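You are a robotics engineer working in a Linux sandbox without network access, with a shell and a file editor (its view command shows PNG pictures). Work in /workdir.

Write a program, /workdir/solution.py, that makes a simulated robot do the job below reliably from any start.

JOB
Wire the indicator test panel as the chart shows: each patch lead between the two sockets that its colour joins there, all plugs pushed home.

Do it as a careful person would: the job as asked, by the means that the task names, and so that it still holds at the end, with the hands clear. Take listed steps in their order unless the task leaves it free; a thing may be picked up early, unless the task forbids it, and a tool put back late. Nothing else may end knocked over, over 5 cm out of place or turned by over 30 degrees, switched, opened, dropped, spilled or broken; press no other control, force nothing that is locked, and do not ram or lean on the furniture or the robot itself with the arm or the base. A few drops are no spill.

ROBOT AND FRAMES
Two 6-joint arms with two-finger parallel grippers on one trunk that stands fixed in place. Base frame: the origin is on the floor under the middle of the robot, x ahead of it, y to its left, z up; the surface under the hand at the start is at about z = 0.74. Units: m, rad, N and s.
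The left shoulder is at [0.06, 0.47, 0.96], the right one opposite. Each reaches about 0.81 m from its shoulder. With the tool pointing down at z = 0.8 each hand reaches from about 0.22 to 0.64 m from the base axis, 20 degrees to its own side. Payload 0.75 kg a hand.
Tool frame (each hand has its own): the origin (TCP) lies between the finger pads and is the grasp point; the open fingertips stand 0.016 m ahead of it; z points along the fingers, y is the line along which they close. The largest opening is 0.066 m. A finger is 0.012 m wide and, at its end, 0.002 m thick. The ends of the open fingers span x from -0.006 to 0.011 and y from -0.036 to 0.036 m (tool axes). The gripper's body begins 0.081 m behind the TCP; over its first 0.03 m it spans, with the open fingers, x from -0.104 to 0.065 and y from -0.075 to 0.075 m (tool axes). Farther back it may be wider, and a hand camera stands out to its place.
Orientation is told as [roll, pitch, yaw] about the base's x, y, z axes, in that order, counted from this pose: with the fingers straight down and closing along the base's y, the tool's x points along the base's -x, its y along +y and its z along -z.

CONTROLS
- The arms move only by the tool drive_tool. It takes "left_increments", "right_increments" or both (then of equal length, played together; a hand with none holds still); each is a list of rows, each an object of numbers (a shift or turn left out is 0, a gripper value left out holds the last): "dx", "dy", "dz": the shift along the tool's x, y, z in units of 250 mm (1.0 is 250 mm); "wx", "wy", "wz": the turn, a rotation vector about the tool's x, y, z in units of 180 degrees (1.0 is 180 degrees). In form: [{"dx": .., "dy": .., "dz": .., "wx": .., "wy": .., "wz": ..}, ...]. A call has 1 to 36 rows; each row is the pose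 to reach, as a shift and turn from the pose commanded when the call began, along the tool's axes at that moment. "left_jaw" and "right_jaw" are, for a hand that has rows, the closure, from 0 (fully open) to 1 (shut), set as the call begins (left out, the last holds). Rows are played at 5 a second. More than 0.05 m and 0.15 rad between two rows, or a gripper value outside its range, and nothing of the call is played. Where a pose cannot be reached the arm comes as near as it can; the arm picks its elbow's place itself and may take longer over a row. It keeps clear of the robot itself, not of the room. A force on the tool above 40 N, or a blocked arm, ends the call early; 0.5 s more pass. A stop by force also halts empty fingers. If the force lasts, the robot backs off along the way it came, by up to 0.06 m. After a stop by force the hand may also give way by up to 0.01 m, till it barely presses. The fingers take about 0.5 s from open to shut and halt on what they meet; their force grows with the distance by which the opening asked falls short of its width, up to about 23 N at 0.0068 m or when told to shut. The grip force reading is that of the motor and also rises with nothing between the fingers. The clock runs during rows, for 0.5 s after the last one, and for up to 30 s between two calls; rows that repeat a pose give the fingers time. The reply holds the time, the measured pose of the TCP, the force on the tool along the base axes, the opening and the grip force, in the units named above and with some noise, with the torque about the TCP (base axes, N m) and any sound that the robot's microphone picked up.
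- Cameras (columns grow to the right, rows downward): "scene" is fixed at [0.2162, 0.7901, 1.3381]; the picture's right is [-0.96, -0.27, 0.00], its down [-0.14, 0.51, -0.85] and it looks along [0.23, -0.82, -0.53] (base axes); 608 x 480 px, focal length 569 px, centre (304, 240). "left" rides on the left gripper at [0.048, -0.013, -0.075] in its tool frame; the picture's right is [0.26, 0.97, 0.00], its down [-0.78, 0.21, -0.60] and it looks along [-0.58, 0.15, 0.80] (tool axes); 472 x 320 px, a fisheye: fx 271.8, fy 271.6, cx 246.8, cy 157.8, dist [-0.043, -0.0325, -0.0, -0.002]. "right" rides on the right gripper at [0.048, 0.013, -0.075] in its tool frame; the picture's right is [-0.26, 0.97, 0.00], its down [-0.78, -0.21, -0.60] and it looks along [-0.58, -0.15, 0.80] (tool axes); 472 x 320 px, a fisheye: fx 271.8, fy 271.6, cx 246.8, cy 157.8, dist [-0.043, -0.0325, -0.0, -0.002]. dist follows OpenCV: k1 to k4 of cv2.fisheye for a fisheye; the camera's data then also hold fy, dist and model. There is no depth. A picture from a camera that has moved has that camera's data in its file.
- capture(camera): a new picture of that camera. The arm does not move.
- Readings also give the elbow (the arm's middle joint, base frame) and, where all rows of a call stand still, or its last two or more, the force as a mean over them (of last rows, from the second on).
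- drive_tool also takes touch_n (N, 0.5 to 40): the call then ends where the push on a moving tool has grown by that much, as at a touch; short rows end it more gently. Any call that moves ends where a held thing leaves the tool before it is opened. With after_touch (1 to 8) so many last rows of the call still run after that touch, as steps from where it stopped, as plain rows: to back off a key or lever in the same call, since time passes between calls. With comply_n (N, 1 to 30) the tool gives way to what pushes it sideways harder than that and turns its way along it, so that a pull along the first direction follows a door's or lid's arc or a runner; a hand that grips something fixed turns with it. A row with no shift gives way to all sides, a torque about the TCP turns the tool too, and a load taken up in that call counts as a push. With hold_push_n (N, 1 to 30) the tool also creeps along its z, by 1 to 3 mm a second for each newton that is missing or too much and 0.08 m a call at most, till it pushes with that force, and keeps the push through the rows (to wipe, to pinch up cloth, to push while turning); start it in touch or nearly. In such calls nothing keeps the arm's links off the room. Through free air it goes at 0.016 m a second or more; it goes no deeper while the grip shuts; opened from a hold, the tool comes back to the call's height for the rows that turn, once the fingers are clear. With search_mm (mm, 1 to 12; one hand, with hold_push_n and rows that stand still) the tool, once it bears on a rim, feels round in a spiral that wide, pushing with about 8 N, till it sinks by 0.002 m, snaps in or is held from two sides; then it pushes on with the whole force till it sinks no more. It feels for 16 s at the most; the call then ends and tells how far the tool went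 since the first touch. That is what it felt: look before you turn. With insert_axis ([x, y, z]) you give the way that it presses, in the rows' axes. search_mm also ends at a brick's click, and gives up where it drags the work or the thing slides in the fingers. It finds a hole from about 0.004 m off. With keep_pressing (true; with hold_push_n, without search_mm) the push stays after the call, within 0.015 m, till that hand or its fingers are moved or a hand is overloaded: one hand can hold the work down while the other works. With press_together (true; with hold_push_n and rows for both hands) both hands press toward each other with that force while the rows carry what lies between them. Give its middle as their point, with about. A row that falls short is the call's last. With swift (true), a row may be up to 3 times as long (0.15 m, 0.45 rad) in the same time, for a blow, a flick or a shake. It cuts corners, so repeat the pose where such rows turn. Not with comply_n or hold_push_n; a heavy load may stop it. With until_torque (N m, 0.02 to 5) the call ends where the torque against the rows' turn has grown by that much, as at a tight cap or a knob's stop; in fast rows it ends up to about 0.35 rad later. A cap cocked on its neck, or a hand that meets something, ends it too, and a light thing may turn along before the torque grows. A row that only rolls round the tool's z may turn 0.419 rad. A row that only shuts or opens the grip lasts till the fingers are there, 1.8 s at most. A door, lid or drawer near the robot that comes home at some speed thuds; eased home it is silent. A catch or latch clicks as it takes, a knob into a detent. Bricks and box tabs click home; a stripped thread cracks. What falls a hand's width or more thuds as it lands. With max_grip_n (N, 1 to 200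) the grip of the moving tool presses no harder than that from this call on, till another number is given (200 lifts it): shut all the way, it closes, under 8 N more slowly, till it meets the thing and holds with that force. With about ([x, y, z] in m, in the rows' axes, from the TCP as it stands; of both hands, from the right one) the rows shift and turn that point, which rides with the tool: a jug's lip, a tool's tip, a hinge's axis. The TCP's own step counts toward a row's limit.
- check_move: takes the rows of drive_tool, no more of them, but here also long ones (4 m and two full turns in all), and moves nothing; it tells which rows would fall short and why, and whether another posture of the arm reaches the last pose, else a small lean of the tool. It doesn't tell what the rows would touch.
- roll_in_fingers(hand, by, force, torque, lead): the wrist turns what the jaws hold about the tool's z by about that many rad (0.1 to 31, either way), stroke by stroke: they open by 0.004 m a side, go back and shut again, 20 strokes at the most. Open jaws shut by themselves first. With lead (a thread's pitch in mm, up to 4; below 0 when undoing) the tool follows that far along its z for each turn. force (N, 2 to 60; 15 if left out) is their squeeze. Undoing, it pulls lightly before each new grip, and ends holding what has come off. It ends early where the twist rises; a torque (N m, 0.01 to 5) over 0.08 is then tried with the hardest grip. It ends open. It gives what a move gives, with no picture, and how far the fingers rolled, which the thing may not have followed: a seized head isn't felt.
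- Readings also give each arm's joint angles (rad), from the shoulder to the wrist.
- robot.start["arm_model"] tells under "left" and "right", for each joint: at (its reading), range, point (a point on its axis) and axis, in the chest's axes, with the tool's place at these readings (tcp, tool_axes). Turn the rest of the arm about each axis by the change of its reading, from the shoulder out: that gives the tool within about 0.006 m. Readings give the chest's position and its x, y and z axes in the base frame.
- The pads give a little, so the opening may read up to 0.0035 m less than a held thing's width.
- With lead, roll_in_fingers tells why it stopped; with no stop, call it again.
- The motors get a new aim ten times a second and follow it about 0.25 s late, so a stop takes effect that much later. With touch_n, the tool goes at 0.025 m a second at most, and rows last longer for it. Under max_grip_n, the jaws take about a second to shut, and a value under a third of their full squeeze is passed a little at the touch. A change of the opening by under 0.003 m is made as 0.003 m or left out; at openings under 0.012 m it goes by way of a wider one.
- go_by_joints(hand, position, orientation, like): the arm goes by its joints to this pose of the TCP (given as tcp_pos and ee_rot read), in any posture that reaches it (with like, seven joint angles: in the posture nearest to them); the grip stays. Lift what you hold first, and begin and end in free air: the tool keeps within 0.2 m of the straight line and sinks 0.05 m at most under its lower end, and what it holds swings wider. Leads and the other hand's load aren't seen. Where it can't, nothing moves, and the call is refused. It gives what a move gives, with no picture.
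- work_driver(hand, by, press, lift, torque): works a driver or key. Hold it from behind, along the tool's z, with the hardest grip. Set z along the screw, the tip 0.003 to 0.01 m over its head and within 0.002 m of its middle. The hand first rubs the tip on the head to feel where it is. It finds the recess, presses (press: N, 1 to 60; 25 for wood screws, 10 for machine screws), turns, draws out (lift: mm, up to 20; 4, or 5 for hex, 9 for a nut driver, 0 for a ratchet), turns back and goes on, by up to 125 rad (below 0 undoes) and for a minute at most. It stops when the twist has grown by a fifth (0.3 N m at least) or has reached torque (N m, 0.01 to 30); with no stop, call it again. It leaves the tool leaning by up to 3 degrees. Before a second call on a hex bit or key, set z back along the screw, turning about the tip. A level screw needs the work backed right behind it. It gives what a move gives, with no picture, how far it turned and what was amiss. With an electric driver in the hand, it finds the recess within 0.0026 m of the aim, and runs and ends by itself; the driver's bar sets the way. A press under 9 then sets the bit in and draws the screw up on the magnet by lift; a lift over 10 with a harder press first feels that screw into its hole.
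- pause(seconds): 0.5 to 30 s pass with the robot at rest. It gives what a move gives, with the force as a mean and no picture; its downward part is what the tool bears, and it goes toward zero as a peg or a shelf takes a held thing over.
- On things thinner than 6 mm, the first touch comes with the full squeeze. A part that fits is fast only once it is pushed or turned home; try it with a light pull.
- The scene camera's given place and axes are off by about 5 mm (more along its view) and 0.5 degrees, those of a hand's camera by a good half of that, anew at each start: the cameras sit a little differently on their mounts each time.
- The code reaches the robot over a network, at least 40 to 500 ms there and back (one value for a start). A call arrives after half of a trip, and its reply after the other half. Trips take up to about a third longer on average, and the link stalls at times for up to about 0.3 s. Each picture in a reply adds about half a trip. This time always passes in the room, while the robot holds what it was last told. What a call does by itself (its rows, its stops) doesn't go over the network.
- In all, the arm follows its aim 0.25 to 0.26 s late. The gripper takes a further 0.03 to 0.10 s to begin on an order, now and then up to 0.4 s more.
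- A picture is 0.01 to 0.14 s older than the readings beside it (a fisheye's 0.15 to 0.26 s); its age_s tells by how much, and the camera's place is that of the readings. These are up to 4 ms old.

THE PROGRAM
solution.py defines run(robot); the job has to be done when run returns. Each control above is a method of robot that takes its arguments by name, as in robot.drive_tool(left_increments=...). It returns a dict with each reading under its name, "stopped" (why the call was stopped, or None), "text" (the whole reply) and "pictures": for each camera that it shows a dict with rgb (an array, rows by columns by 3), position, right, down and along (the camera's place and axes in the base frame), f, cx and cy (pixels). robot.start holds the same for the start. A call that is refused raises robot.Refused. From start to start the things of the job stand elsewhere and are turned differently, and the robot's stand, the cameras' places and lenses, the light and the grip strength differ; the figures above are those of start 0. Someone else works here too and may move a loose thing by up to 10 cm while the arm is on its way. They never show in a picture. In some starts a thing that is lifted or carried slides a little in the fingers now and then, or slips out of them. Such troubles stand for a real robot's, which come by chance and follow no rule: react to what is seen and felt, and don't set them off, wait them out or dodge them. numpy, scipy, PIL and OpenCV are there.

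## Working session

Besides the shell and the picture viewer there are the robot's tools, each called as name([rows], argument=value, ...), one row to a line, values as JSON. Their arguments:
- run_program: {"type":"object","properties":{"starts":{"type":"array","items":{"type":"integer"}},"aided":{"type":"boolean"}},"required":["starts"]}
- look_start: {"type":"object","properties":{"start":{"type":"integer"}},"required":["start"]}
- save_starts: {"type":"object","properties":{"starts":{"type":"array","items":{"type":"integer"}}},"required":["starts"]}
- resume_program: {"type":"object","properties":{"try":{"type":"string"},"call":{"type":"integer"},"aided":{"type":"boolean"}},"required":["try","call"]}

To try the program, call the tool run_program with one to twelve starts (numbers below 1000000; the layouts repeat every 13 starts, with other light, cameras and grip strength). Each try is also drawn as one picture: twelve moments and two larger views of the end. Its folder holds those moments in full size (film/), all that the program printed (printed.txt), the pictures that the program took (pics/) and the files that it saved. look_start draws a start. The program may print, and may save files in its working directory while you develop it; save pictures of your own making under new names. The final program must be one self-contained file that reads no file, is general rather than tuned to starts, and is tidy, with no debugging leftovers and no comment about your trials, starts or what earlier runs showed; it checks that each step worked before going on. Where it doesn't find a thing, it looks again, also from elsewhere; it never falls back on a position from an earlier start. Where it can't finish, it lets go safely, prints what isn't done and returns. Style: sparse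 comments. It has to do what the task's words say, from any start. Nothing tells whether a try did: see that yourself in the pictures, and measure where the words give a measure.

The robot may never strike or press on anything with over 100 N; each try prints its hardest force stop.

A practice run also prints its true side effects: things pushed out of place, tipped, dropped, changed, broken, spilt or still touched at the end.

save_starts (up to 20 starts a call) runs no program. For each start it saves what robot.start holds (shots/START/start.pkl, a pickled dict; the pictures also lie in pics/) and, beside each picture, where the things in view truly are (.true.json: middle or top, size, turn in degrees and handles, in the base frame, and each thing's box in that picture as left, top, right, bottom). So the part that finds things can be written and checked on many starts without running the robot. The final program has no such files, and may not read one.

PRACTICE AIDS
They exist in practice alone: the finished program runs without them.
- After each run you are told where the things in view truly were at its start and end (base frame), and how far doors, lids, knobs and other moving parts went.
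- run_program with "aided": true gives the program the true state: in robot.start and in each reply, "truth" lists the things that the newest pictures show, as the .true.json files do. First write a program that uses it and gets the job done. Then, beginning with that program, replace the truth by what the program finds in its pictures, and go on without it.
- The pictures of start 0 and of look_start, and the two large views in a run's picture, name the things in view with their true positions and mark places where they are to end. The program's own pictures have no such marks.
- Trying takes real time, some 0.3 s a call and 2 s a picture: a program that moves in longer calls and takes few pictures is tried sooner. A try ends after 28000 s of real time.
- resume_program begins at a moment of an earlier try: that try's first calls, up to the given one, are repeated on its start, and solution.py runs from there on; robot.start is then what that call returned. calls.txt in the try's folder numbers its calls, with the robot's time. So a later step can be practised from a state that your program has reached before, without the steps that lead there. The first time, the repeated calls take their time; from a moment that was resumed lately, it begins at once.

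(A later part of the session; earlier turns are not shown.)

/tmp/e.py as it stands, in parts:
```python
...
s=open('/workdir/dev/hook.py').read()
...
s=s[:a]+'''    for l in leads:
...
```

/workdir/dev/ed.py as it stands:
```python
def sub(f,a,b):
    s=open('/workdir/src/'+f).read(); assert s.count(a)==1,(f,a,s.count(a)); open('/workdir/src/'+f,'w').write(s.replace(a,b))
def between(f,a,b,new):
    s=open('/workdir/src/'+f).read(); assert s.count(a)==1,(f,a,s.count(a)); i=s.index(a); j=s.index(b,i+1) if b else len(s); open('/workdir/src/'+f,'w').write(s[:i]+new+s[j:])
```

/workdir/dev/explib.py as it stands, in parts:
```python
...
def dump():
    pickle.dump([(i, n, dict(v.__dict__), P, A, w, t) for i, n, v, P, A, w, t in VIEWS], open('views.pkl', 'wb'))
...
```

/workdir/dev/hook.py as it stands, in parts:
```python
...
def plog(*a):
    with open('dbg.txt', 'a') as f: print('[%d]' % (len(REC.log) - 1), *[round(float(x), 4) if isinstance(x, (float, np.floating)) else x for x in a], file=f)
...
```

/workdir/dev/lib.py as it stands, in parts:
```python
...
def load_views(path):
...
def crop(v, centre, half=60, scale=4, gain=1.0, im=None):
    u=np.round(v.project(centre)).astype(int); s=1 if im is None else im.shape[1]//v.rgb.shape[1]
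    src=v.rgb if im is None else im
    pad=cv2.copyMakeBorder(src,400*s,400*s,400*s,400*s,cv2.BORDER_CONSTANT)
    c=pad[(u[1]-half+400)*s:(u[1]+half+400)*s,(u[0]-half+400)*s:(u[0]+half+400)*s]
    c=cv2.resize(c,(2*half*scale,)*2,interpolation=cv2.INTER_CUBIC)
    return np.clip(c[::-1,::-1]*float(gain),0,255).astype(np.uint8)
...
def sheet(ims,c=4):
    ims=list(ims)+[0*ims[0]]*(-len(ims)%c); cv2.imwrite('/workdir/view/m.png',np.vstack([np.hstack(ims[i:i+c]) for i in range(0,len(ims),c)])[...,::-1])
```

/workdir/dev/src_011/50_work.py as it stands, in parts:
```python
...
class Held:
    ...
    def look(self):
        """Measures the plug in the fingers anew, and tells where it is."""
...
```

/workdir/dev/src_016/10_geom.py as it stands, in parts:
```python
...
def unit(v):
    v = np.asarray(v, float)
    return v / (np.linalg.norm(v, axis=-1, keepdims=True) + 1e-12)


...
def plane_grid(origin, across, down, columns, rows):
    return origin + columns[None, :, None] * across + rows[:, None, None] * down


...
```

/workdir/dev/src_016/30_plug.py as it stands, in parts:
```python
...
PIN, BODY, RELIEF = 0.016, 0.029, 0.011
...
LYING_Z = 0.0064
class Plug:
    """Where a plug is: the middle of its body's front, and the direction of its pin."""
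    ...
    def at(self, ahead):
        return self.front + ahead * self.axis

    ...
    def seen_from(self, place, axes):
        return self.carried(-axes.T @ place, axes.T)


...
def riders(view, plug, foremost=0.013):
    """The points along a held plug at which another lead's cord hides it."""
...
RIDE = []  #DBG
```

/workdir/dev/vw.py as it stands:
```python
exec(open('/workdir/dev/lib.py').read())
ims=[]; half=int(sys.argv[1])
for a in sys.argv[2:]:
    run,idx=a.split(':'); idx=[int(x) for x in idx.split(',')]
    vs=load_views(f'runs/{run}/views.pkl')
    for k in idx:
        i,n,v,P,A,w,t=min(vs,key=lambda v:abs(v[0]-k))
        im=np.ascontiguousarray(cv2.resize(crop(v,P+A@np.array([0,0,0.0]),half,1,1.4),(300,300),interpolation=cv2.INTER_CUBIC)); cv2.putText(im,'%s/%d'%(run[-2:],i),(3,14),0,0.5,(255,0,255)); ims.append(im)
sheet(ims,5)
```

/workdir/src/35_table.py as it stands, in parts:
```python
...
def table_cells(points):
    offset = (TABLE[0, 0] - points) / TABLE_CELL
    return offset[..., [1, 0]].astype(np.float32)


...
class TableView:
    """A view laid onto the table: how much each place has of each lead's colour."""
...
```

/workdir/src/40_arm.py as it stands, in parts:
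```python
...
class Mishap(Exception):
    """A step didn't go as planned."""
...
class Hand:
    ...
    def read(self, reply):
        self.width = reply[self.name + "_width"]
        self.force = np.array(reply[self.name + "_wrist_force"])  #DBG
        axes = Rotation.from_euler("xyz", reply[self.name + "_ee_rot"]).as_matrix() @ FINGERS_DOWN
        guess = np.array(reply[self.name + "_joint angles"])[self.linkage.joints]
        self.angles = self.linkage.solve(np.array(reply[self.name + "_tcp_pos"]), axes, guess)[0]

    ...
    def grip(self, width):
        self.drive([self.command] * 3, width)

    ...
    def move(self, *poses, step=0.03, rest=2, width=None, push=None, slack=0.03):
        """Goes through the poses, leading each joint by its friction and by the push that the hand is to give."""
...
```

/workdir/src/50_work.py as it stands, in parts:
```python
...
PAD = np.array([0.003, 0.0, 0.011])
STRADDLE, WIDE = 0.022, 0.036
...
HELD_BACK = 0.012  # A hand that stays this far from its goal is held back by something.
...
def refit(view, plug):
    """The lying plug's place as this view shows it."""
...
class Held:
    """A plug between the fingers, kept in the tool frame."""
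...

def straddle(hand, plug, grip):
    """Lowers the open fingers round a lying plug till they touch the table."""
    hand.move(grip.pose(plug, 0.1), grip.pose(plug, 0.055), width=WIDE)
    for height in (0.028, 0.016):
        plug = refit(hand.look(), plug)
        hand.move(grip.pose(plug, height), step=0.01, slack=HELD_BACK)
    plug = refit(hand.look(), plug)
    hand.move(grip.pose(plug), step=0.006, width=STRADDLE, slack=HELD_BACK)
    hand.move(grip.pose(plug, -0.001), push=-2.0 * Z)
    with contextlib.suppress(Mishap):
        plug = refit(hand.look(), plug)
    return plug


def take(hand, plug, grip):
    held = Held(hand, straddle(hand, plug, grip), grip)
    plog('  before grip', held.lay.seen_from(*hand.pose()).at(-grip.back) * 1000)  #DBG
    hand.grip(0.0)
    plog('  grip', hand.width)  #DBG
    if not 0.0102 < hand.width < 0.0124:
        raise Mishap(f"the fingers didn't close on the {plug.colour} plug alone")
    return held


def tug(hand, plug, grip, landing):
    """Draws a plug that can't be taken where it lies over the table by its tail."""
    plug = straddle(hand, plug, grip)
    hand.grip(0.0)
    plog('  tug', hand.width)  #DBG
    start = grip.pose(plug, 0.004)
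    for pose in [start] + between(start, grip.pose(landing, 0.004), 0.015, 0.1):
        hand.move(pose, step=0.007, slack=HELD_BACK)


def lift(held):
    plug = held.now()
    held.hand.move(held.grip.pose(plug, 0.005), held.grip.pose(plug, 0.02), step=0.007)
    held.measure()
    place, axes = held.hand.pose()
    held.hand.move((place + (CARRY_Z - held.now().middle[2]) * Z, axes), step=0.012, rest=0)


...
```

View /workdir/runs/018_start98/maps.png

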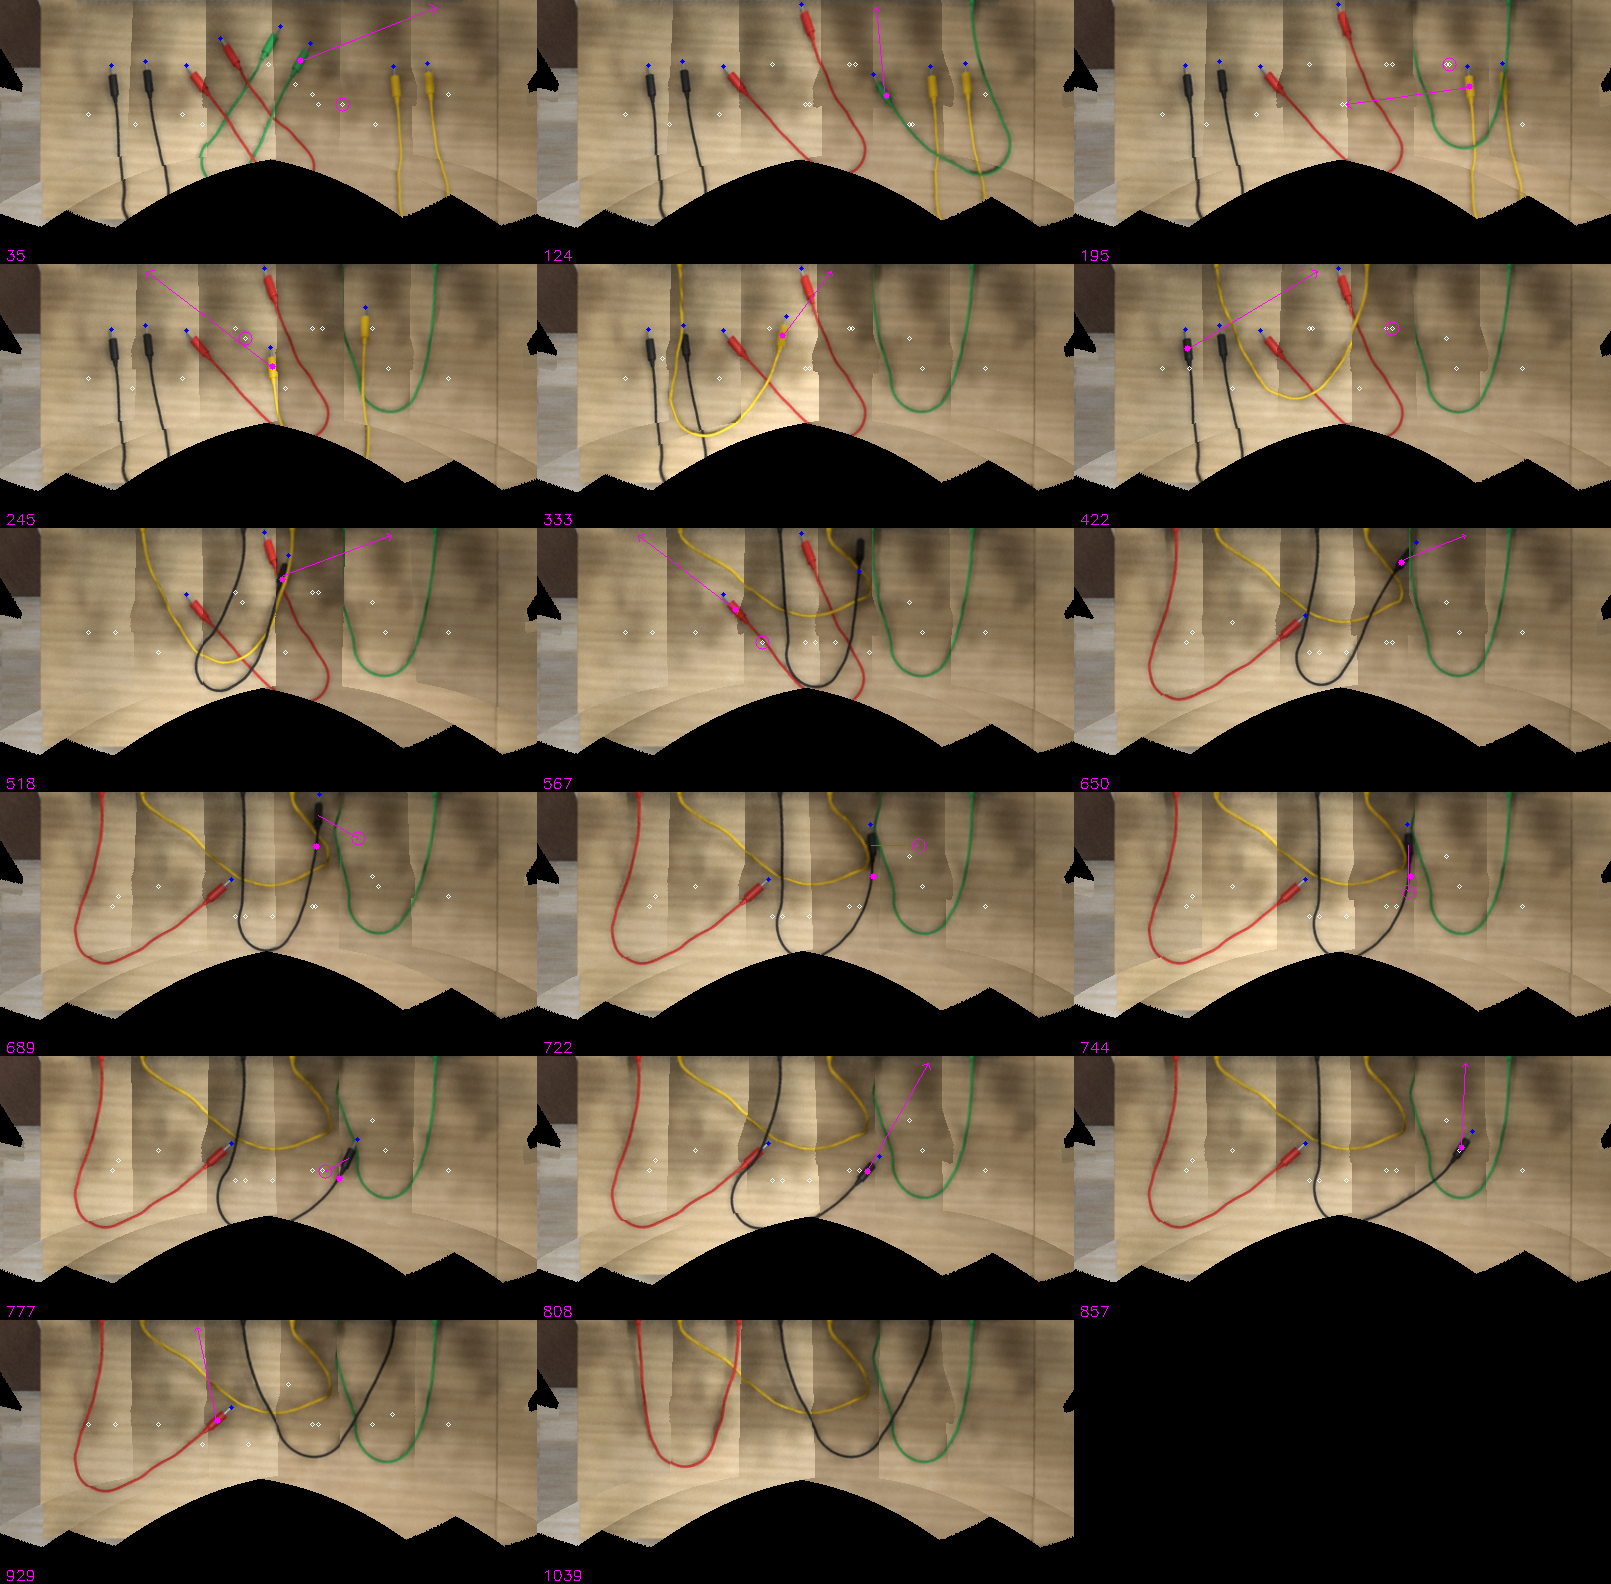

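```bash
cd /workdir; python3 dev/vw.py 110 018_start98:520,522,524,527,530,656,659,661,821,824; cat src/60_plan.py
```

```text
# ---------------------------------------------------------------- the order of the moves

CORD = 0.40
TILTS = {np.radians(degrees): cost for degrees, cost in ((10, 0.5), (15, 0.1), (20, 0.0), (25, 0.2), (30, 0.6))}
TABLE_LEANS = {np.radians(degrees): cost for degrees, cost in ((0, 0.0), (8, 0.4), (16, 1.2), (25, 3.0))}
SOCKET_LEANS = {np.radians(degrees): cost for degrees, cost in ((0, 0.0), (10, 0.1), (20, 0.3), (30, 0.7))}
MOVE_COST, COVER_COST, CLUTTER_COST, SHADE_COST, LOOP_COST, TWIST_COST = 2.5, 2.8, 4.0, 6.0, 0.6, 0.6

# A move's cost includes the moves that follow it. With a goal and a landing place, the lead is hoisted and its other plug
# is laid there; with a landing place alone, the plug is tugged there.
Move = collections.namedtuple("Move", "cost start goal hand grip end_grip landing", defaults=[None] * 6)


def cheapest(moves):
    return min(moves, key=lambda move: move.cost, default=Move(np.inf))


def dearer(move, cost, **changes):
    return move._replace(cost=move.cost + cost, **changes)


def easiest_lean(hand, leans, poses):
    """The cost and the lean with which the hand best reaches the poses that the function gives for a lean."""
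    best = (np.inf, 0.0)
    for lean, cost in leans.items():
        if cost < best[0]:
            best = min(best, (cost + max(hand.strain(*pose) for pose in poses(-hand.side * lean)), -hand.side * lean))
    return best


class Place:
    """Where a plug is or could be put: on the table or in a socket."""

    def __init__(self, plug, socket=None, back=0.013, clutter=None, doubt=0.0):
        self.plug, self.socket, self.back, self.clutter, self.doubt = plug, socket, back, clutter or {}, doubt
        self.y, self.known_grips, self.tails = plug.middle[1], {}, []

    def grips(self, hand, backward=False):
        """For each tilt, the cost of the best grip here and that grip."""
        if (hand, backward) not in self.known_grips:
            grips = self.known_grips[hand, backward] = {}
            for tilt, tilt_cost in TILTS.items():
                cost, lean = easiest_lean(hand, TABLE_LEANS if self.socket is None else SOCKET_LEANS,
                                          lambda lean: self.poses(Grip(tilt, lean, self.back, backward)))
                if np.isfinite(cost):
                    grips[tilt] = (cost + tilt_cost / 2, Grip(tilt, lean, self.back, backward))
        return self.known_grips[hand, backward]

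    def poses(self, grip):
        if self.socket is None:
            return [grip.pose(self.plug), grip.pose(self.plug, 0.06)]
        axes = tool_axes(grip.tilt, 0.0, grip.lean)
        return [(self.plug.at(-grip.back - gap) - axes @ PAD, axes) for gap in (0.002, 0.05)]

    def taking(self, hands):
        return cheapest(Move(cost, self, None, hand, grip) for hand in hands for cost, grip in self.grips(hand).values())

    def shade(self, sockets):
        """How much plugs in these sockets are in the fingers' way here: 1 where they would be hit."""
        fingers = plane_grid(self.plug.at(-self.back), np.cross(Z, self.plug.axis), self.plug.axis,
                             np.linspace(-0.034, 0.034, 9), np.array([0.01, -0.02]))
        gaps = [np.hypot(np.minimum(fingers[..., 0] + BODY + RELIEF, 0), fingers[..., 1] - socket.y).min() - RADIUS for socket in sockets]
        return np.clip((0.022 - min(gaps, default=1)) / 0.018, 0, 1) ** 2


class Socket(Place):
    """A socket with what is known of the plug in it; gap is None while there is none."""

    def __init__(self, number, colour):
        super().__init__(Plug(colour, socket_place(number), X), number)
        self.gap, self.force, self.extra_presses = None, 8.0, 0


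class Lead:
    """A lead with its two sockets and the places where its loose plugs were seen."""

    def __init__(self, colour, sockets):
        self.colour, self.sockets, self.loose = colour, [s for s in sockets if s.plug.colour == colour], []
        self.relays = []
        t = np.linspace(0, 1, 50)[:, None]
        one, other = (socket.plug.at(-BODY - RELIEF) for socket in self.sockets)
        loops = (one + (other - one) * t ** 2 * (3 - 2 * t) - 4 * t * (1 - t) * depth * X for depth in np.arange(0.02, 0.3, 0.005))
        self.loop = next(loop for loop in loops if np.linalg.norm(np.diff(loop, axis=0), axis=1).sum() > CORD)[:, :2]

    @property
    def plugged(self):
        return [socket for socket in self.sockets if socket.gap is not None]

    def hinders(self, place, wired_by_then):
        """The cost of taking another lead's plug, with this one as it was seen, or as it will lie once it is wired."""
        sockets = self.sockets if wired_by_then else self.plugged
        cost = SHADE_COST * place.shade(sockets)
        if len(sockets) == 2 and self.sockets[0].y > place.y > self.sockets[1].y:
            cost += LOOP_COST
        if not wired_by_then:
            return cost + CLUTTER_COST * place.clutter.get(self.colour, 0.0)
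        along = np.array([place.plug.at(ahead)[:2] for ahead in (0.005, -0.01, -0.025)])
        return cost + COVER_COST * np.exp(-(np.linalg.norm(self.loop[:, None] - along, axis=2).min() / 0.022) ** 2)


def hindrance(place, leads, before=()):
    return place.doubt + sum(lead.hinders(place, lead in before) for lead in leads if lead.colour != place.plug.colour)


def best_order(leads, hands):
    """The leads with loose plugs, in the order in which they lie least in each other's way."""
    @functools.lru_cache(None)
    def cost(lead, before):
        return min(hindrance(place, leads, before) + min(place.taking(hands).cost, 2 * MOVE_COST) for place in lead.loose)

    return min(itertools.permutations(lead for lead in leads if lead.loose),
               key=lambda order: sum(cost(lead, frozenset(order[:index])) for index, lead in enumerate(order)))


class Route:
    """Seeks the moves that bring a lead's plugs into their sockets, by way of clear spots where one hand can't do it."""

    def __init__(self, lead, hands, spots):
        self.lead, self.hands, self.spots = lead, hands, spots
        for name in ("carry", "landing_cost", "last_plug", "first_plug"):
            setattr(self, name, functools.lru_cache(None)(getattr(self, name)))

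    def carry(self, hand, start, goal, backward=False):
        ends = goal.grips(hand, backward)
        again = sum(0.7 + 2 * goal.plug.near(spot, 0.03) for spot in self.lead.relays if goal.socket is None)
        return cheapest(Move(MOVE_COST + cost + ends[tilt][0] + goal.doubt + again + backward, start, goal, hand, grip, ends[tilt][1])
                        for tilt, (cost, grip) in start.grips(hand, backward).items() if tilt in ends)

    def relays(self, start):
        """Plain moves to a spot; a plug that points away from the panel may be gripped from its front and turned."""
        return [self.carry(hand, start, spot, backward) for hand in self.hands for spot in self.spots
                for backward in (False, True)[:1 + (abs(start.plug.yaw) > 1.2)] if spot is not start]

    def other(self, socket):
        return self.lead.sockets[socket is self.lead.sockets[0]]

    def last_plug(self, start, plugged, relays):
        moves = [self.carry(hand, start, self.other(plugged)) for hand in self.hands]
        if relays:
            moves += [dearer(move, self.last_plug(move.goal, plugged, relays - 1).cost) for move in self.relays(start)
                      if move.goal and np.linalg.norm(move.goal.plug.front - plugged.plug.front) < 0.8 * CORD]
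        return cheapest(moves)

    def landing_cost(self, hand, spot):
        lever = PAD - HOOK * tool_axes(np.radians(20)).T @ X
        return spot.doubt + nose_up(hand, touchdown(spot.plug) + (HANG + 0.025) * Z, lever)[0]

    def hoists(self, move, side, relays):
        """The move with each landing place; side tells on which side of the held plug the other one lay."""
        goal = move.goal
        for spot in self.spots:
            apart = spot.y - goal.y
            if goal.socket is None:
                width, rest = abs(apart), min(self.first_plug(place, 0, relays - 1).cost for place in (goal, spot))
            else:
                width, rest = apart * np.sign(self.other(goal).y - goal.y), self.last_plug(spot, goal, 1).cost
            bow = 4 * np.clip((0.085 - width) / 0.05, 0, 1.5) ** 2 + 25 * max(0.0, abs(apart) - 0.2) + TWIST_COST * (apart * side < 0)
            yield dearer(move, self.landing_cost(move.hand, spot) + bow + rest, landing=spot)

    def first_plug(self, start, side, relays):
        carries = [self.carry(hand, start, goal) for hand in self.hands for goal in self.lead.sockets + self.spots * (relays > 0)]
        moves = [hoisted for move in carries if move.goal for hoisted in self.hoists(move, side, relays)]
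        if relays:
            moves += [dearer(move, self.first_plug(move.goal, 0, relays - 1).cost) for move in self.relays(start)
                      if move.goal and move.grip.backward]
        return cheapest(moves)

    def next_move(self, start):
        if self.lead.plugged:
            return self.last_plug(start, self.lead.plugged[0], 2)
        return self.first_plug(start, np.sign(sum(place.y - start.y for place in self.lead.loose)), 2)
```

View /workdir/view/m.png

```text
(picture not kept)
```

```bash
cd /workdir; cat src/35_table.py
```

```text
# ---------------------------------------------------------------- the table

TABLE_CELL = 0.0015
TABLE = plane_grid(LYING_Z * Z, -Y, -X, np.arange(-0.5, 0.5, TABLE_CELL), np.arange(0.004, 0.4, TABLE_CELL))


def table_cells(points):
    offset = (TABLE[0, 0] - points) / TABLE_CELL
    return offset[..., [1, 0]].astype(np.float32)


def plug_template(yaw):
    span = TABLE_CELL * np.arange(-24, 25)
    offsets = plane_grid(np.zeros(3), -Y, -X, span, span)
    ahead, aside = offsets @ heading(yaw) - BODY / 2, np.abs(offsets @ heading(yaw + np.pi / 2))
    body = (ahead < 0) & (ahead > -BODY) & (aside < 0.0052)
    relief = (ahead <= -BODY) & (ahead > -0.047) & (aside < 0.0025)
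    around = (ahead < 0.014) & (ahead > -0.047) & (aside < 0.013) & \
        ((aside > 0.0085) | (ahead > 0.005) | ((ahead < -BODY - 0.004) & (aside > 0.0055)))
    template = (body | relief) / (body | relief).sum() - around / around.sum()
    return cv2.GaussianBlur(template.astype(np.float32), (0, 0), 0.6)


TEMPLATE_YAWS = np.linspace(-np.pi, np.pi, 32, endpoint=False)
TEMPLATES = [plug_template(yaw) for yaw in TEMPLATE_YAWS]


class TableView:
    """A view laid onto the table: how much each place has of each lead's colour."""

    def __init__(self, view):
        self.view = view
        image, seen = view.rectify(TABLE)
        rays = TABLE - view.position
        self.range = np.linalg.norm(rays, axis=2)
        self.seen = seen & (self.range < 0.42) & (-rays[..., 2] > 0.4 * self.range)
        image = image.astype(np.float32) + 4
        wood = self.seen & (image[..., 0] > 1.1 * image[..., 2]) & (image[..., 1] > 50)
        image /= np.median(image[wood], axis=0) if wood.any() else 255
        bright = image[..., :2].max(axis=2)
        ground = np.clip(cv2.blur(cv2.morphologyEx(bright, cv2.MORPH_CLOSE, disc(10)), (7, 7)), 0.45, 1.1)
        shares = {**hues(image), "black": 0.95 - bright / ground}
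        self.colours = {name: np.clip((share - 0.12) / 0.3, 0, 1) * self.seen for name, share in shares.items()}
        self.colours["black"] *= 1 - np.maximum(self.colours["red"], self.colours["green"])

    def plugs(self, colour):
        """Fits of the plugs of this colour that lie in view."""
        amount = self.colours[colour].astype(np.float32)
        padded = np.pad(amount, 30)
        fits = []
        for column, row in peaks(cv2.GaussianBlur(amount, (0, 0), 3.5), 0.42, 7)[:12]:
            scores = np.array([cv2.matchTemplate(padded[row:row + 61, column:column + 61], t, cv2.TM_CCORR) for t in TEMPLATES])
            index, down, across = np.unravel_index(scores.argmax(), scores.shape)
            if scores.max() < 0.35:
                continue
            middle = TABLE[row, column] - TABLE_CELL * np.array([down - 6, across - 6, 0])
            axis = heading(TEMPLATE_YAWS[index])
            fit = max((fit_plug(self.view, Plug(colour, middle + way * axis * BODY / 2, way * axis), (0.004, 0.003, 0.001, 0.12, 0.03),
                                reaches=(5, 3, 2, 1.5)) for way in (1, -1)), key=lambda f: f.inliers.sum())
            fit.score = scores.max()
            if not any(fit.plug.near(other.plug, 0.009) for other in fits):
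                fits.append(fit)
        return fits

    def clutter(self, plug, back):
        """For each colour, how much of it lies where the fingers would take the plug, or close by."""
        side = np.cross(Z, plug.axis)
        aside, ahead = np.arange(-0.028, 0.0281, 0.001), np.arange(-0.025, 0.0151, 0.001)
        cells = table_cells(plane_grid(plug.at(-back), side, plug.axis, aside, ahead))
        ray = self.view.position - plug.middle
        beside = np.abs(aside) > RADIUS * np.hypot(1, ray @ side / ray[2]) + 0.0025
        amounts = {}
        for colour, amount in self.colours.items():
            other = colour != plug.colour
            patch = np.clip(2.5 * cv2.remap(amount.astype(np.float32), cells, None, cv2.INTER_LINEAR) - 0.9, 0, 1) * (beside | other)
            at_fingers = patch[np.abs(ahead) < 0.0095][:, np.abs(aside) < 0.0155]
            amounts[colour] = float(at_fingers.max(axis=1).mean() + 0.3 * other * patch.max(axis=1).mean())
        return amounts


def crowding_of(tables, but):
    """A function that tells how close points are to leads other than that of one colour, or to unseen places."""
    nearest = np.argmin([np.where(t.seen, t.range, np.inf) for t in tables], axis=0)
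    taken = np.array([np.where(t.seen, np.max([t.colours[c] for c in COLOURS if c != but], axis=0), 1) for t in tables], np.float32)
    taken = np.clip(2 * np.take_along_axis(taken, nearest[None], axis=0)[0] - 0.7, 0, 1)
    near = cv2.blur(cv2.dilate(taken, np.ones((37, 17))), (27, 21))
    return lambda points: cv2.remap(near, table_cells(points)[None], None, cv2.INTER_LINEAR, borderValue=1)[0]
```

```bash
cd /workdir; cat > dev/z1.py <<'EOF'
exec(open('/workdir/dev/lib.py').read())
import re
out=[]; takes=[]
for d in sorted(glob.glob('/workdir/runs/%s_*'%sys.argv[1])):
    vs={i:(n,v,P,A,w) for i,n,v,P,A,w,t in load_views(d+'/views.pkl')}
    col=None; last=None
    for l in open(d+'/dbg.txt'):
        m=re.match(r'\[(\d+)\] MOVE (\w+) (\w+)',l)
        if m: col=m.group(3); back=float(l.split()[-2])
        m=re.match(r'\[(\d+)\]   held tip \[(.*?)\] mid \[(.*?)\]',l)
        if m:
            i=int(m.group(1)); tip,mid=[np.array(m.group(k).split(),float)/1000 for k in (2,3)]
            if i in vs and tip[0]>-0.045 and abs(tip[2]-0.04)<0.01:
                ax=unit(tip-mid); p=Plug(col,tip-PIN*ax,ax); n,v,P,A,w=vs[i]
                out.append((d[-2:],d.split('/')[-1],i,v,p))
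        m=re.match(r'\[(\d+)\]   before grip',l)
        if m and int(m.group(1)) in vs:
            i=int(m.group(1)); takes.append((d.split('/')[-1],i,col,*vs[i]))
pickle.dump([(a,b,i,v.__dict__,p.__dict__) for a,b,i,v,p in out],open('/workdir/dev/appr_%s.pkl'%sys.argv[1],'wb'))
pickle.dump([(a,i,c,n,v.__dict__,P,A,w) for a,i,c,n,v,P,A,w in takes],open('/workdir/dev/takes_%s.pkl'%sys.argv[1],'wb'))
print(len(out),len(takes))
EOF
(python3 dev/z1.py 018 & python3 dev/z1.py 017; wait; python3 dev/z1.py 016 & python3 dev/z1.py 015; wait); ls -la dev/appr* dev/takes*; grep -n "def hues" -A8 src/*.py; grep -n "def finger_mask" -B12 -A14 src/*.py
```

```text
608 109
586 112
0 12
566 113
-rw-r--r-- 1 agent agent         5 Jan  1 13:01 dev/appr_015.pkl
-rw-r--r-- 1 agent agent 342286735 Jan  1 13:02 dev/appr_016.pkl
-rw-r--r-- 1 agent agent 354381675 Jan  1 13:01 dev/appr_017.pkl
-rw-r--r-- 1 agent agent 367686114 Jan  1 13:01 dev/appr_018.pkl
-rw-r--r-- 1 agent agent   7257748 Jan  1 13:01 dev/takes_015.pkl
-rw-r--r-- 1 agent agent  68343327 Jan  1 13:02 dev/takes_016.pkl
-rw-r--r-- 1 agent agent  67738473 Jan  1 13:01 dev/takes_017.pkl
-rw-r--r-- 1 agent agent  65924075 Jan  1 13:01 dev/takes_018.pkl
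src/25_chart.py:20:def hues(image):
src/25_chart.py-21-    """How red, yellow and green an image with values of about 1 is."""
src/25_chart.py-22-    r, g, b = np.moveaxis(image, -1, 0)
src/25_chart.py-23-    return {"red": (r - g) / (r + 0.1), "yellow": (np.minimum(r, g) - b) / (g + 0.1), "green": (g - r) / (g + 0.1)}
src/25_chart.py-24-
src/25_chart.py-25-
src/25_chart.py-26-def ink_colour(tint):
src/25_chart.py-27-    shares = {**hues(tint), "black": 0.25}
src/25_chart.py-28-    return max(shares, key=shares.get)
src/20_panel.py-119-FINGER_FAR, FINGER_BACK = np.array([-0.015, 0.0035, -0.02]), np.array([0.0117, 0.0119, -0.005])
src/20_panel.py-120-FINGER_PARTS = [
src/20_panel.py-121-    np.array([TIP_NEAR, TIP_FAR, [-0.029, 0.007, -0.058], [-0.02, 0.03, -0.058], [0.018, 0.03, -0.04], [0.019, 0.006, -0.045]]),
src/20_panel.py-122-    np.array([[x, y, z] for x, z in ((0.018, -0.044), (0.025, -0.05), (0.027, -0.057), (0.02, -0.07), (-0.02, -0.07))
src/20_panel.py-123-              for y in (0.007, 0.03)]),
src/20_panel.py-124-]
src/20_panel.py-125-
src/20_panel.py-126-
src/20_panel.py-127-def both_fingers(points, width):
src/20_panel.py-128-    return [(np.asarray(points) + [0, width / 2, 0]) * [1, side, 1] for side in (1, -1)]
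src/20_panel.py-129-
src/20_panel.py-130-
src/20_panel.py:131:def finger_mask(view, width, margin=3):
src/20_panel.py-132-    """Where the fingers are in a view that is placed in the tool frame."""
src/20_panel.py-133-    mask = np.zeros(view.clear.shape, np.uint8)
src/20_panel.py-134-    for part in FINGER_PARTS:
src/20_panel.py-135-        for corners in both_fingers(part, width):
src/20_panel.py-136-            for trio in itertools.combinations(corners, 3):
src/20_panel.py-137-                rim = np.concatenate([np.linspace(trio[i - 1], trio[i], 6) for i in range(3)])
src/20_panel.py-138-                cv2.fillPoly(mask, [np.round(view.project(rim)).astype(np.int32)], 1)
src/20_panel.py-139-    return cv2.dilate(mask, cv2.getStructuringElement(cv2.MORPH_ELLIPSE, (2 * margin + 1,) * 2)) > 0
src/20_panel.py-140-
src/20_panel.py-141-
src/20_panel.py-142-def fit_mount(view, brightest, width):
src/20_panel.py-143-    """The camera's true place in the tool frame, from the outline of the open fingers."""
src/20_panel.py-144-    inside = np.array([0.005, 0.003, 0.005])
src/20_panel.py-145-    edges = np.concatenate([edge_points(a + 0.1 * (b - a), b - 0.1 * (b - a), (a + b) / 2 - inside, count) for a, b, count in
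```

```bash
cd /workdir; cat > dev/z2.py <<'EOF'
exec(open('/workdir/dev/lib.py').read())
def mk(cls,d):
    o=cls.__new__(cls); o.__dict__.update(d); return o
from collections import Counter
ims=[]; cnt=Counter(); tot=Counter()
for r in sys.argv[1:]:
    for a,b,i,v,p in pickle.load(open(f'/workdir/dev/appr_{r}.pkl','rb')):
        v=mk(View,v); p=mk(Plug,p); tip=p.at(PIN)[0]
        zone=int(np.digitize(tip,[-0.027,-0.013,-0.0065,0.001]))
        fm=min(0.013,-p.front[0]-0.001)
        rd=riders(v,p,fm); tot[zone]+=1
        if len(rd):
            ah=(rd-p.front)@p.axis*1000; cnt[zone]+=1
            if cnt[zone]<12: print(b,i,p.colour,'tip %.1f'%(tip*1000),'ahead %.1f..%.1f'%(ah.min(),ah.max()),[(round(s,2),c[0]) for s,c in RIDE])
print(cnt,tot)
EOF
python3 dev/z2.py 016 017 018
```

```text
016_start66 187 green tip 9.1 ahead -3.0..-3.0 [(-0.0, 'r'), (0.07, 'y'), (0.57, 'b')]
016_start75 861 green tip 9.1 ahead -6.5..-6.5 [(-0.0, 'r'), (0.08, 'y'), (0.47, 'b')]
017_start88 797 green tip 9.6 ahead -8.0..-4.5 [(-0.0, 'r'), (0.08, 'y'), (0.56, 'b')]
018_start94 316 green tip 8.9 ahead -6.0..-5.5 [(-0.0, 'r'), (0.05, 'y'), (0.47, 'b')]
018_start97 180 green tip 9.9 ahead -3.5..-3.0 [(-0.0, 'r'), (0.1, 'y'), (0.62, 'b')]
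018_start97 706 red tip -37.6 ahead 7.5..10.5 [(0.76, 'y'), (-0.0, 'g'), (0.0, 'b')]
018_start97 708 red tip -16.2 ahead 7.5..8.5 [(0.6, 'y'), (-0.0, 'g'), (0.06, 'b')]
018_start97 710 red tip -7.7 ahead 7.0..8.5 [(0.65, 'y'), (-0.0, 'g'), (0.0, 'b')]
018_start97 712 red tip -4.3 ahead 7.0..9.0 [(0.66, 'y'), (-0.0, 'g'), (0.0, 'b')]
018_start97 714 red tip -1.8 ahead 7.5..9.5 [(0.71, 'y'), (-0.0, 'g'), (0.0, 'b')]
Counter({4: 5, 3: 2, 0: 1, 1: 1, 2: 1}) Counter({3: 590, 0: 298, 1: 296, 2: 291, 4: 285})
```

```bash
cd /workdir; cat > dev/z3.py <<'EOF'
exec(open('/workdir/dev/lib.py').read())
def mk(cls,d):
    o=cls.__new__(cls); o.__dict__.update(d); return o
def enclosed(v,P,A):
    middle=P+A@PAD; ahead=unit(np.cross(A[:,1],Z)); ahead*=np.sign(ahead@-A[:,0])
    grid=plane_grid(np.r_[middle[:2],LYING_Z],np.cross(Z,ahead),ahead,np.arange(-0.012,0.0121,0.001),np.arange(-0.008,0.0161,0.001))
    t=TableView(v); cells=table_cells(grid)
    return {c:float(np.clip(2.5*cv2.remap(a.astype(np.float32),cells,None,cv2.INTER_LINEAR)-0.9,0,1).max(axis=1).mean()) for c,a in t.colours.items()}
res=[]
for r in sys.argv[1:]:
    for a,i,c,n,v,P,A,w in pickle.load(open(f'/workdir/dev/takes_{r}.pkl','rb')):
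        v=mk(View,v); e=enclosed(v,P,A); e.pop(c); k=max(e,key=e.get)
        res.append((e[k],a,i,c,k,crop(v,P+A@PAD*0.5,80,1,1.3)))
res.sort(key=lambda r:-r[0])
print(np.round([r[0] for r in res[:60]],2).tolist(),len(res))
ims=[]
for s,a,i,c,k,im in res[:28]:
    im=np.ascontiguousarray(cv2.resize(im,(220,220))); cv2.putText(im,'%s/%d %s %.2f'%(a[1:3]+a[9:],i,k[0],s),(3,14),0,0.5,(255,0,255)); ims.append(im)
sheet(ims,7)
EOF
python3 dev/z3.py 016 017 018
```

```text
[1.0, 1.0, 1.0, 1.0, 1.0, 1.0, 1.0, 1.0, 1.0, 1.0, 1.0, 1.0, 0.99, 0.99, 0.99, 0.99, 0.99, 0.99, 0.98, 0.98, 0.98, 0.98, 0.97, 0.97, 0.97, 0.97, 0.96, 0.96, 0.96, 0.96, 0.96, 0.96, 0.95, 0.95, 0.95, 0.94, 0.94, 0.93, 0.92, 0.92, 0.92, 0.91, 0.91, 0.91, 0.91, 0.91, 0.91, 0.91, 0.91, 0.9, 0.9, 0.9, 0.9, 0.9, 0.9, 0.89, 0.89, 0.89, 0.89, 0.89] 334
```

View /workdir/view/m.png

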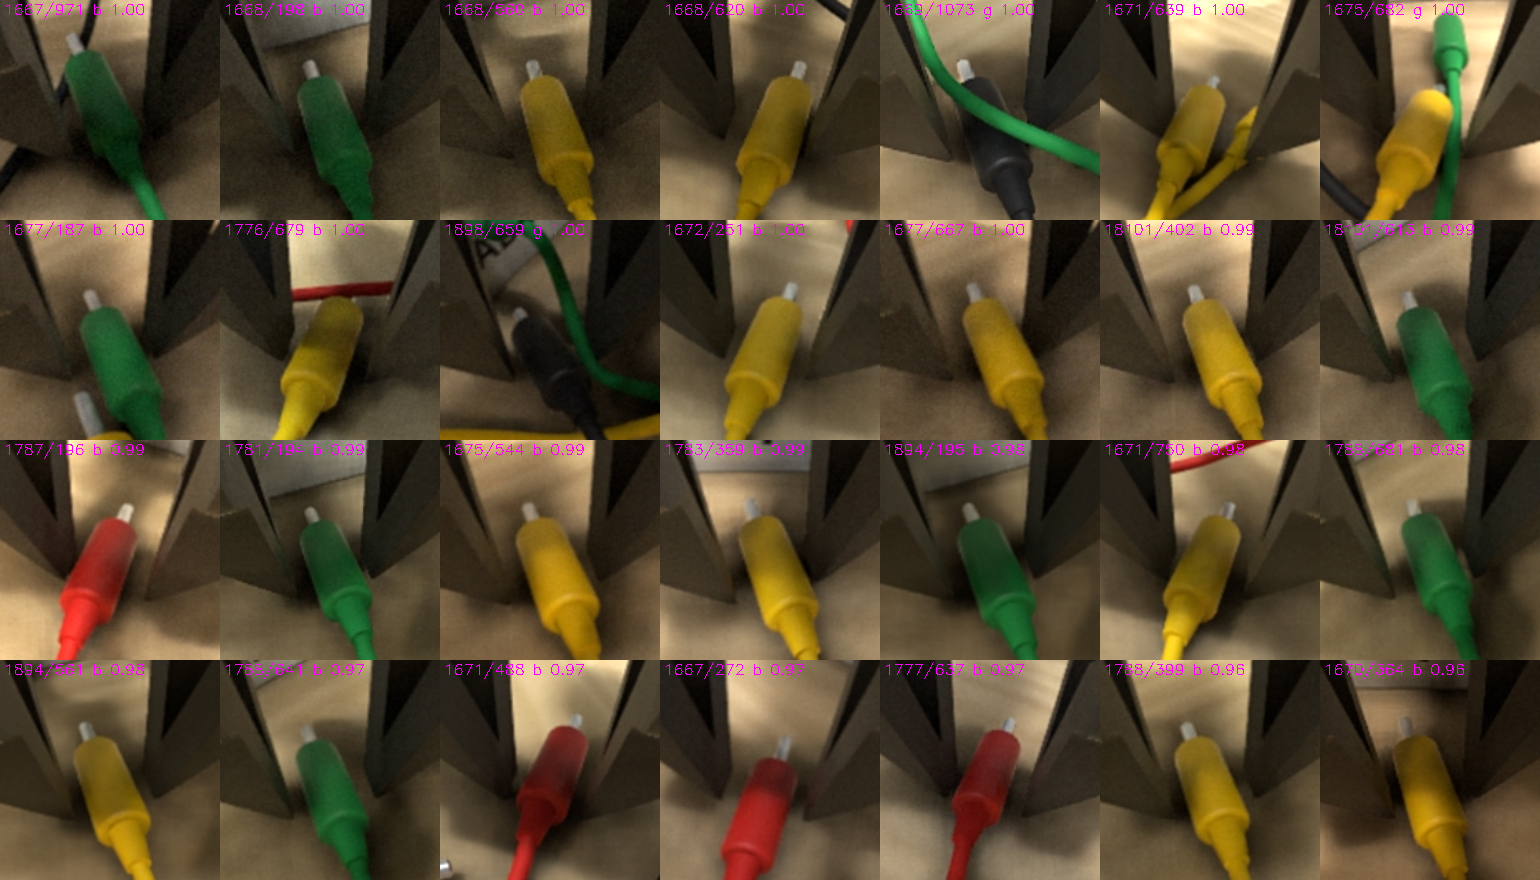

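```bash
cd /workdir; sed -i "s/e.pop(c); k=/e.pop(c); e.pop('black',0); k=/; s/res\[:28\]/res[:14]/; s/res\[:60\]/res[:25]/" dev/z3.py; python3 dev/z3.py 016 017 018
```

```text
[1.0, 1.0, 1.0, 0.82, 0.73, 0.69, 0.55, 0.19, 0.12, 0.11, 0.03, 0.03, 0.01, 0.0, 0.0, 0.0, 0.0, 0.0, 0.0, 0.0, 0.0, 0.0, 0.0, 0.0, 0.0] 334
```

View /workdir/view/m.png

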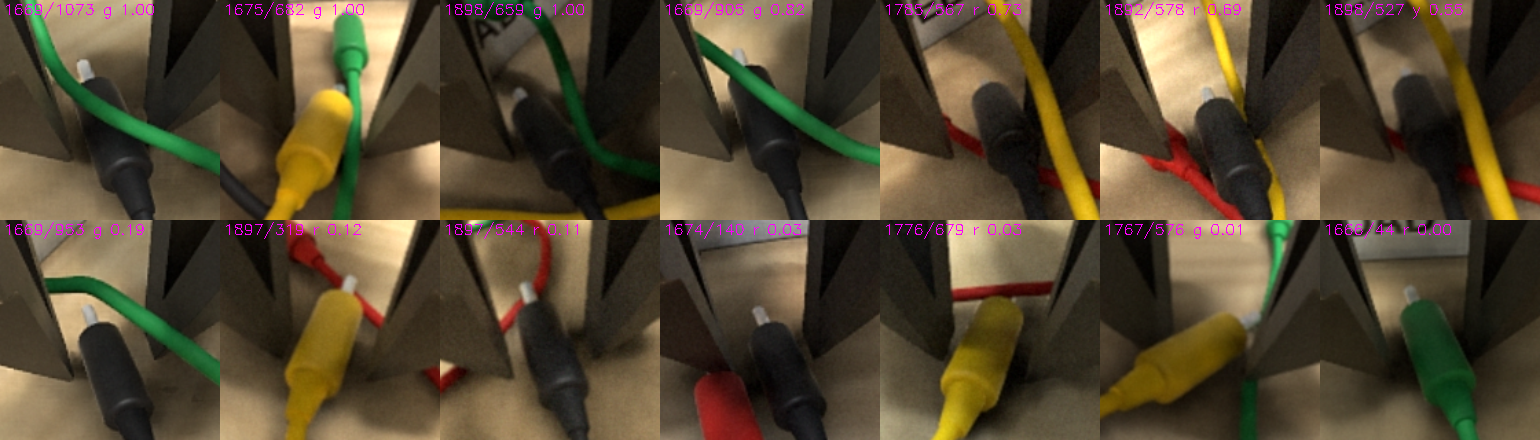

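```bash
cd /workdir; cp -r src dev/src_018; cat > /tmp/e.py <<'EOF'
exec(open('/workdir/dev/ed.py').read())
# another lead between the jaws
sub('35_table.py','''        return amounts

''','''        return amounts

    def encloses_other_lead(self, plug, back):
        """Whether another coloured lead runs between fingers that straddle the plug; black is too like their shadow."""
        jaws = plane_grid(plug.at(-back), np.cross(Z, plug.axis), plug.axis, np.linspace(-0.012, 0.012, 25), np.linspace(-0.008, 0.016, 25))
        others = np.max([amount for colour, amount in self.colours.items() if colour not in (plug.colour, "black")], axis=0)
        return (cv2.remap(others.astype(np.float32), table_cells(jaws), None, cv2.INTER_LINEAR).max(axis=1) > 0.55).mean() > 0.4

''')
between('50_work.py','def straddle(hand, plug, grip):','def lift(held):','''def straddle(hand, plug, grip):
    """Lowers the open fingers round a lying plug till they touch the table; gives its place and the last view."""
    hand.move(grip.pose(plug, 0.1), grip.pose(plug, 0.055), width=WIDE)
    for height in (0.028, 0.016):
        plug = refit(hand.look(), plug)
        hand.move(grip.pose(plug, height), step=0.01, slack=HELD_BACK)
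    plug = refit(hand.look(), plug)
    hand.move(grip.pose(plug), step=0.006, width=STRADDLE, slack=HELD_BACK)
    hand.move(grip.pose(plug, -0.001), push=-2.0 * Z)
    view = hand.look()
    with contextlib.suppress(Mishap):
        plug = refit(view, plug)
    return plug, view


def take(hand, plug, grip, wary):
    plug, view = straddle(hand, plug, grip)
    held = Held(hand, plug, grip)
    plog('  before grip', held.lay.seen_from(*hand.pose()).at(-grip.back) * 1000)  #DBG
    if wary and TableView(view).encloses_other_lead(plug, grip.back):
        raise Mishap(f"another lead lies between the fingers and the {plug.colour} plug")
    hand.grip(0.0)
    plog('  grip', hand.width)  #DBG
    if not 0.0102 < hand.width < 0.0124:
        raise Mishap(f"the fingers didn't close on the {plug.colour} plug alone")
    return held


def tug(hand, plug, grip, landing):
    """Draws a plug that can't be taken where it lies over the table by its tail."""
    start = grip.pose(straddle(hand, plug, grip)[0], 0.004)
    hand.grip(0.0)
    plog('  tug', hand.width)  #DBG
    for pose in [start] + between(start, grip.pose(landing, 0.004), 0.015, 0.1):
        hand.move(pose, step=0.007, slack=HELD_BACK)


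''')
EOF
cat dev/ed.py; python3 /tmp/e.py; grep -n "def lift" -B3 -A3 src/50_work.py
```

```text
def sub(f,a,b):
    s=open('/workdir/src/'+f).read(); assert s.count(a)==1,(f,a,s.count(a)); open('/workdir/src/'+f,'w').write(s.replace(a,b))
def between(f,a,b,new):
    s=open('/workdir/src/'+f).read(); assert s.count(a)==1,(f,a,s.count(a)); i=s.index(a); j=s.index(b,i+1) if b else len(s); open('/workdir/src/'+f,'w').write(s[:i]+new+s[j:])
154-        hand.move(pose, step=0.007, slack=HELD_BACK)
155-
156-
157:def lift(held):
158-    plug = held.now()
159-    held.hand.move(held.grip.pose(plug, 0.005), held.grip.pose(plug, 0.02), step=0.007)
160-    held.measure()
```

```bash
cd /workdir; diff -r dev/src_018 src
```

```text
diff -r dev/src_018/35_table.py src/35_table.py
81a82,87
>     def encloses_other_lead(self, plug, back):
>         """Whether another coloured lead runs between fingers that straddle the plug; black is too like their shadow."""
>         jaws = plane_grid(plug.at(-back), np.cross(Z, plug.axis), plug.axis, np.linspace(-0.012, 0.012, 25), np.linspace(-0.008, 0.016, 25))
>         others = np.max([amount for colour, amount in self.colours.items() if colour not in (plug.colour, "black")], axis=0)
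>         return (cv2.remap(others.astype(np.float32), table_cells(jaws), None, cv2.INTER_LINEAR).max(axis=1) > 0.55).mean() > 0.4
> 
diff -r dev/src_018/50_work.py src/50_work.py
121c121
<     """Lowers the open fingers round a lying plug till they touch the table."""
---
>     """Lowers the open fingers round a lying plug till they touch the table; gives its place and the last view."""
128a129
>     view = hand.look()
130,131c131,132
<         plug = refit(hand.look(), plug)
<     return plug
---
>         plug = refit(view, plug)
>     return plug, view
134,135c135,137
< def take(hand, plug, grip):
<     held = Held(hand, straddle(hand, plug, grip), grip)
---
> def take(hand, plug, grip, wary):
>     plug, view = straddle(hand, plug, grip)
>     held = Held(hand, plug, grip)
136a139,140
>     if wary and TableView(view).encloses_other_lead(plug, grip.back):
>         raise Mishap(f"another lead lies between the fingers and the {plug.colour} plug")
146c150
<     plug = straddle(hand, plug, grip)
---
>     start = grip.pose(straddle(hand, plug, grip)[0], 0.004)
149d152
<     start = grip.pose(plug, 0.004)
```

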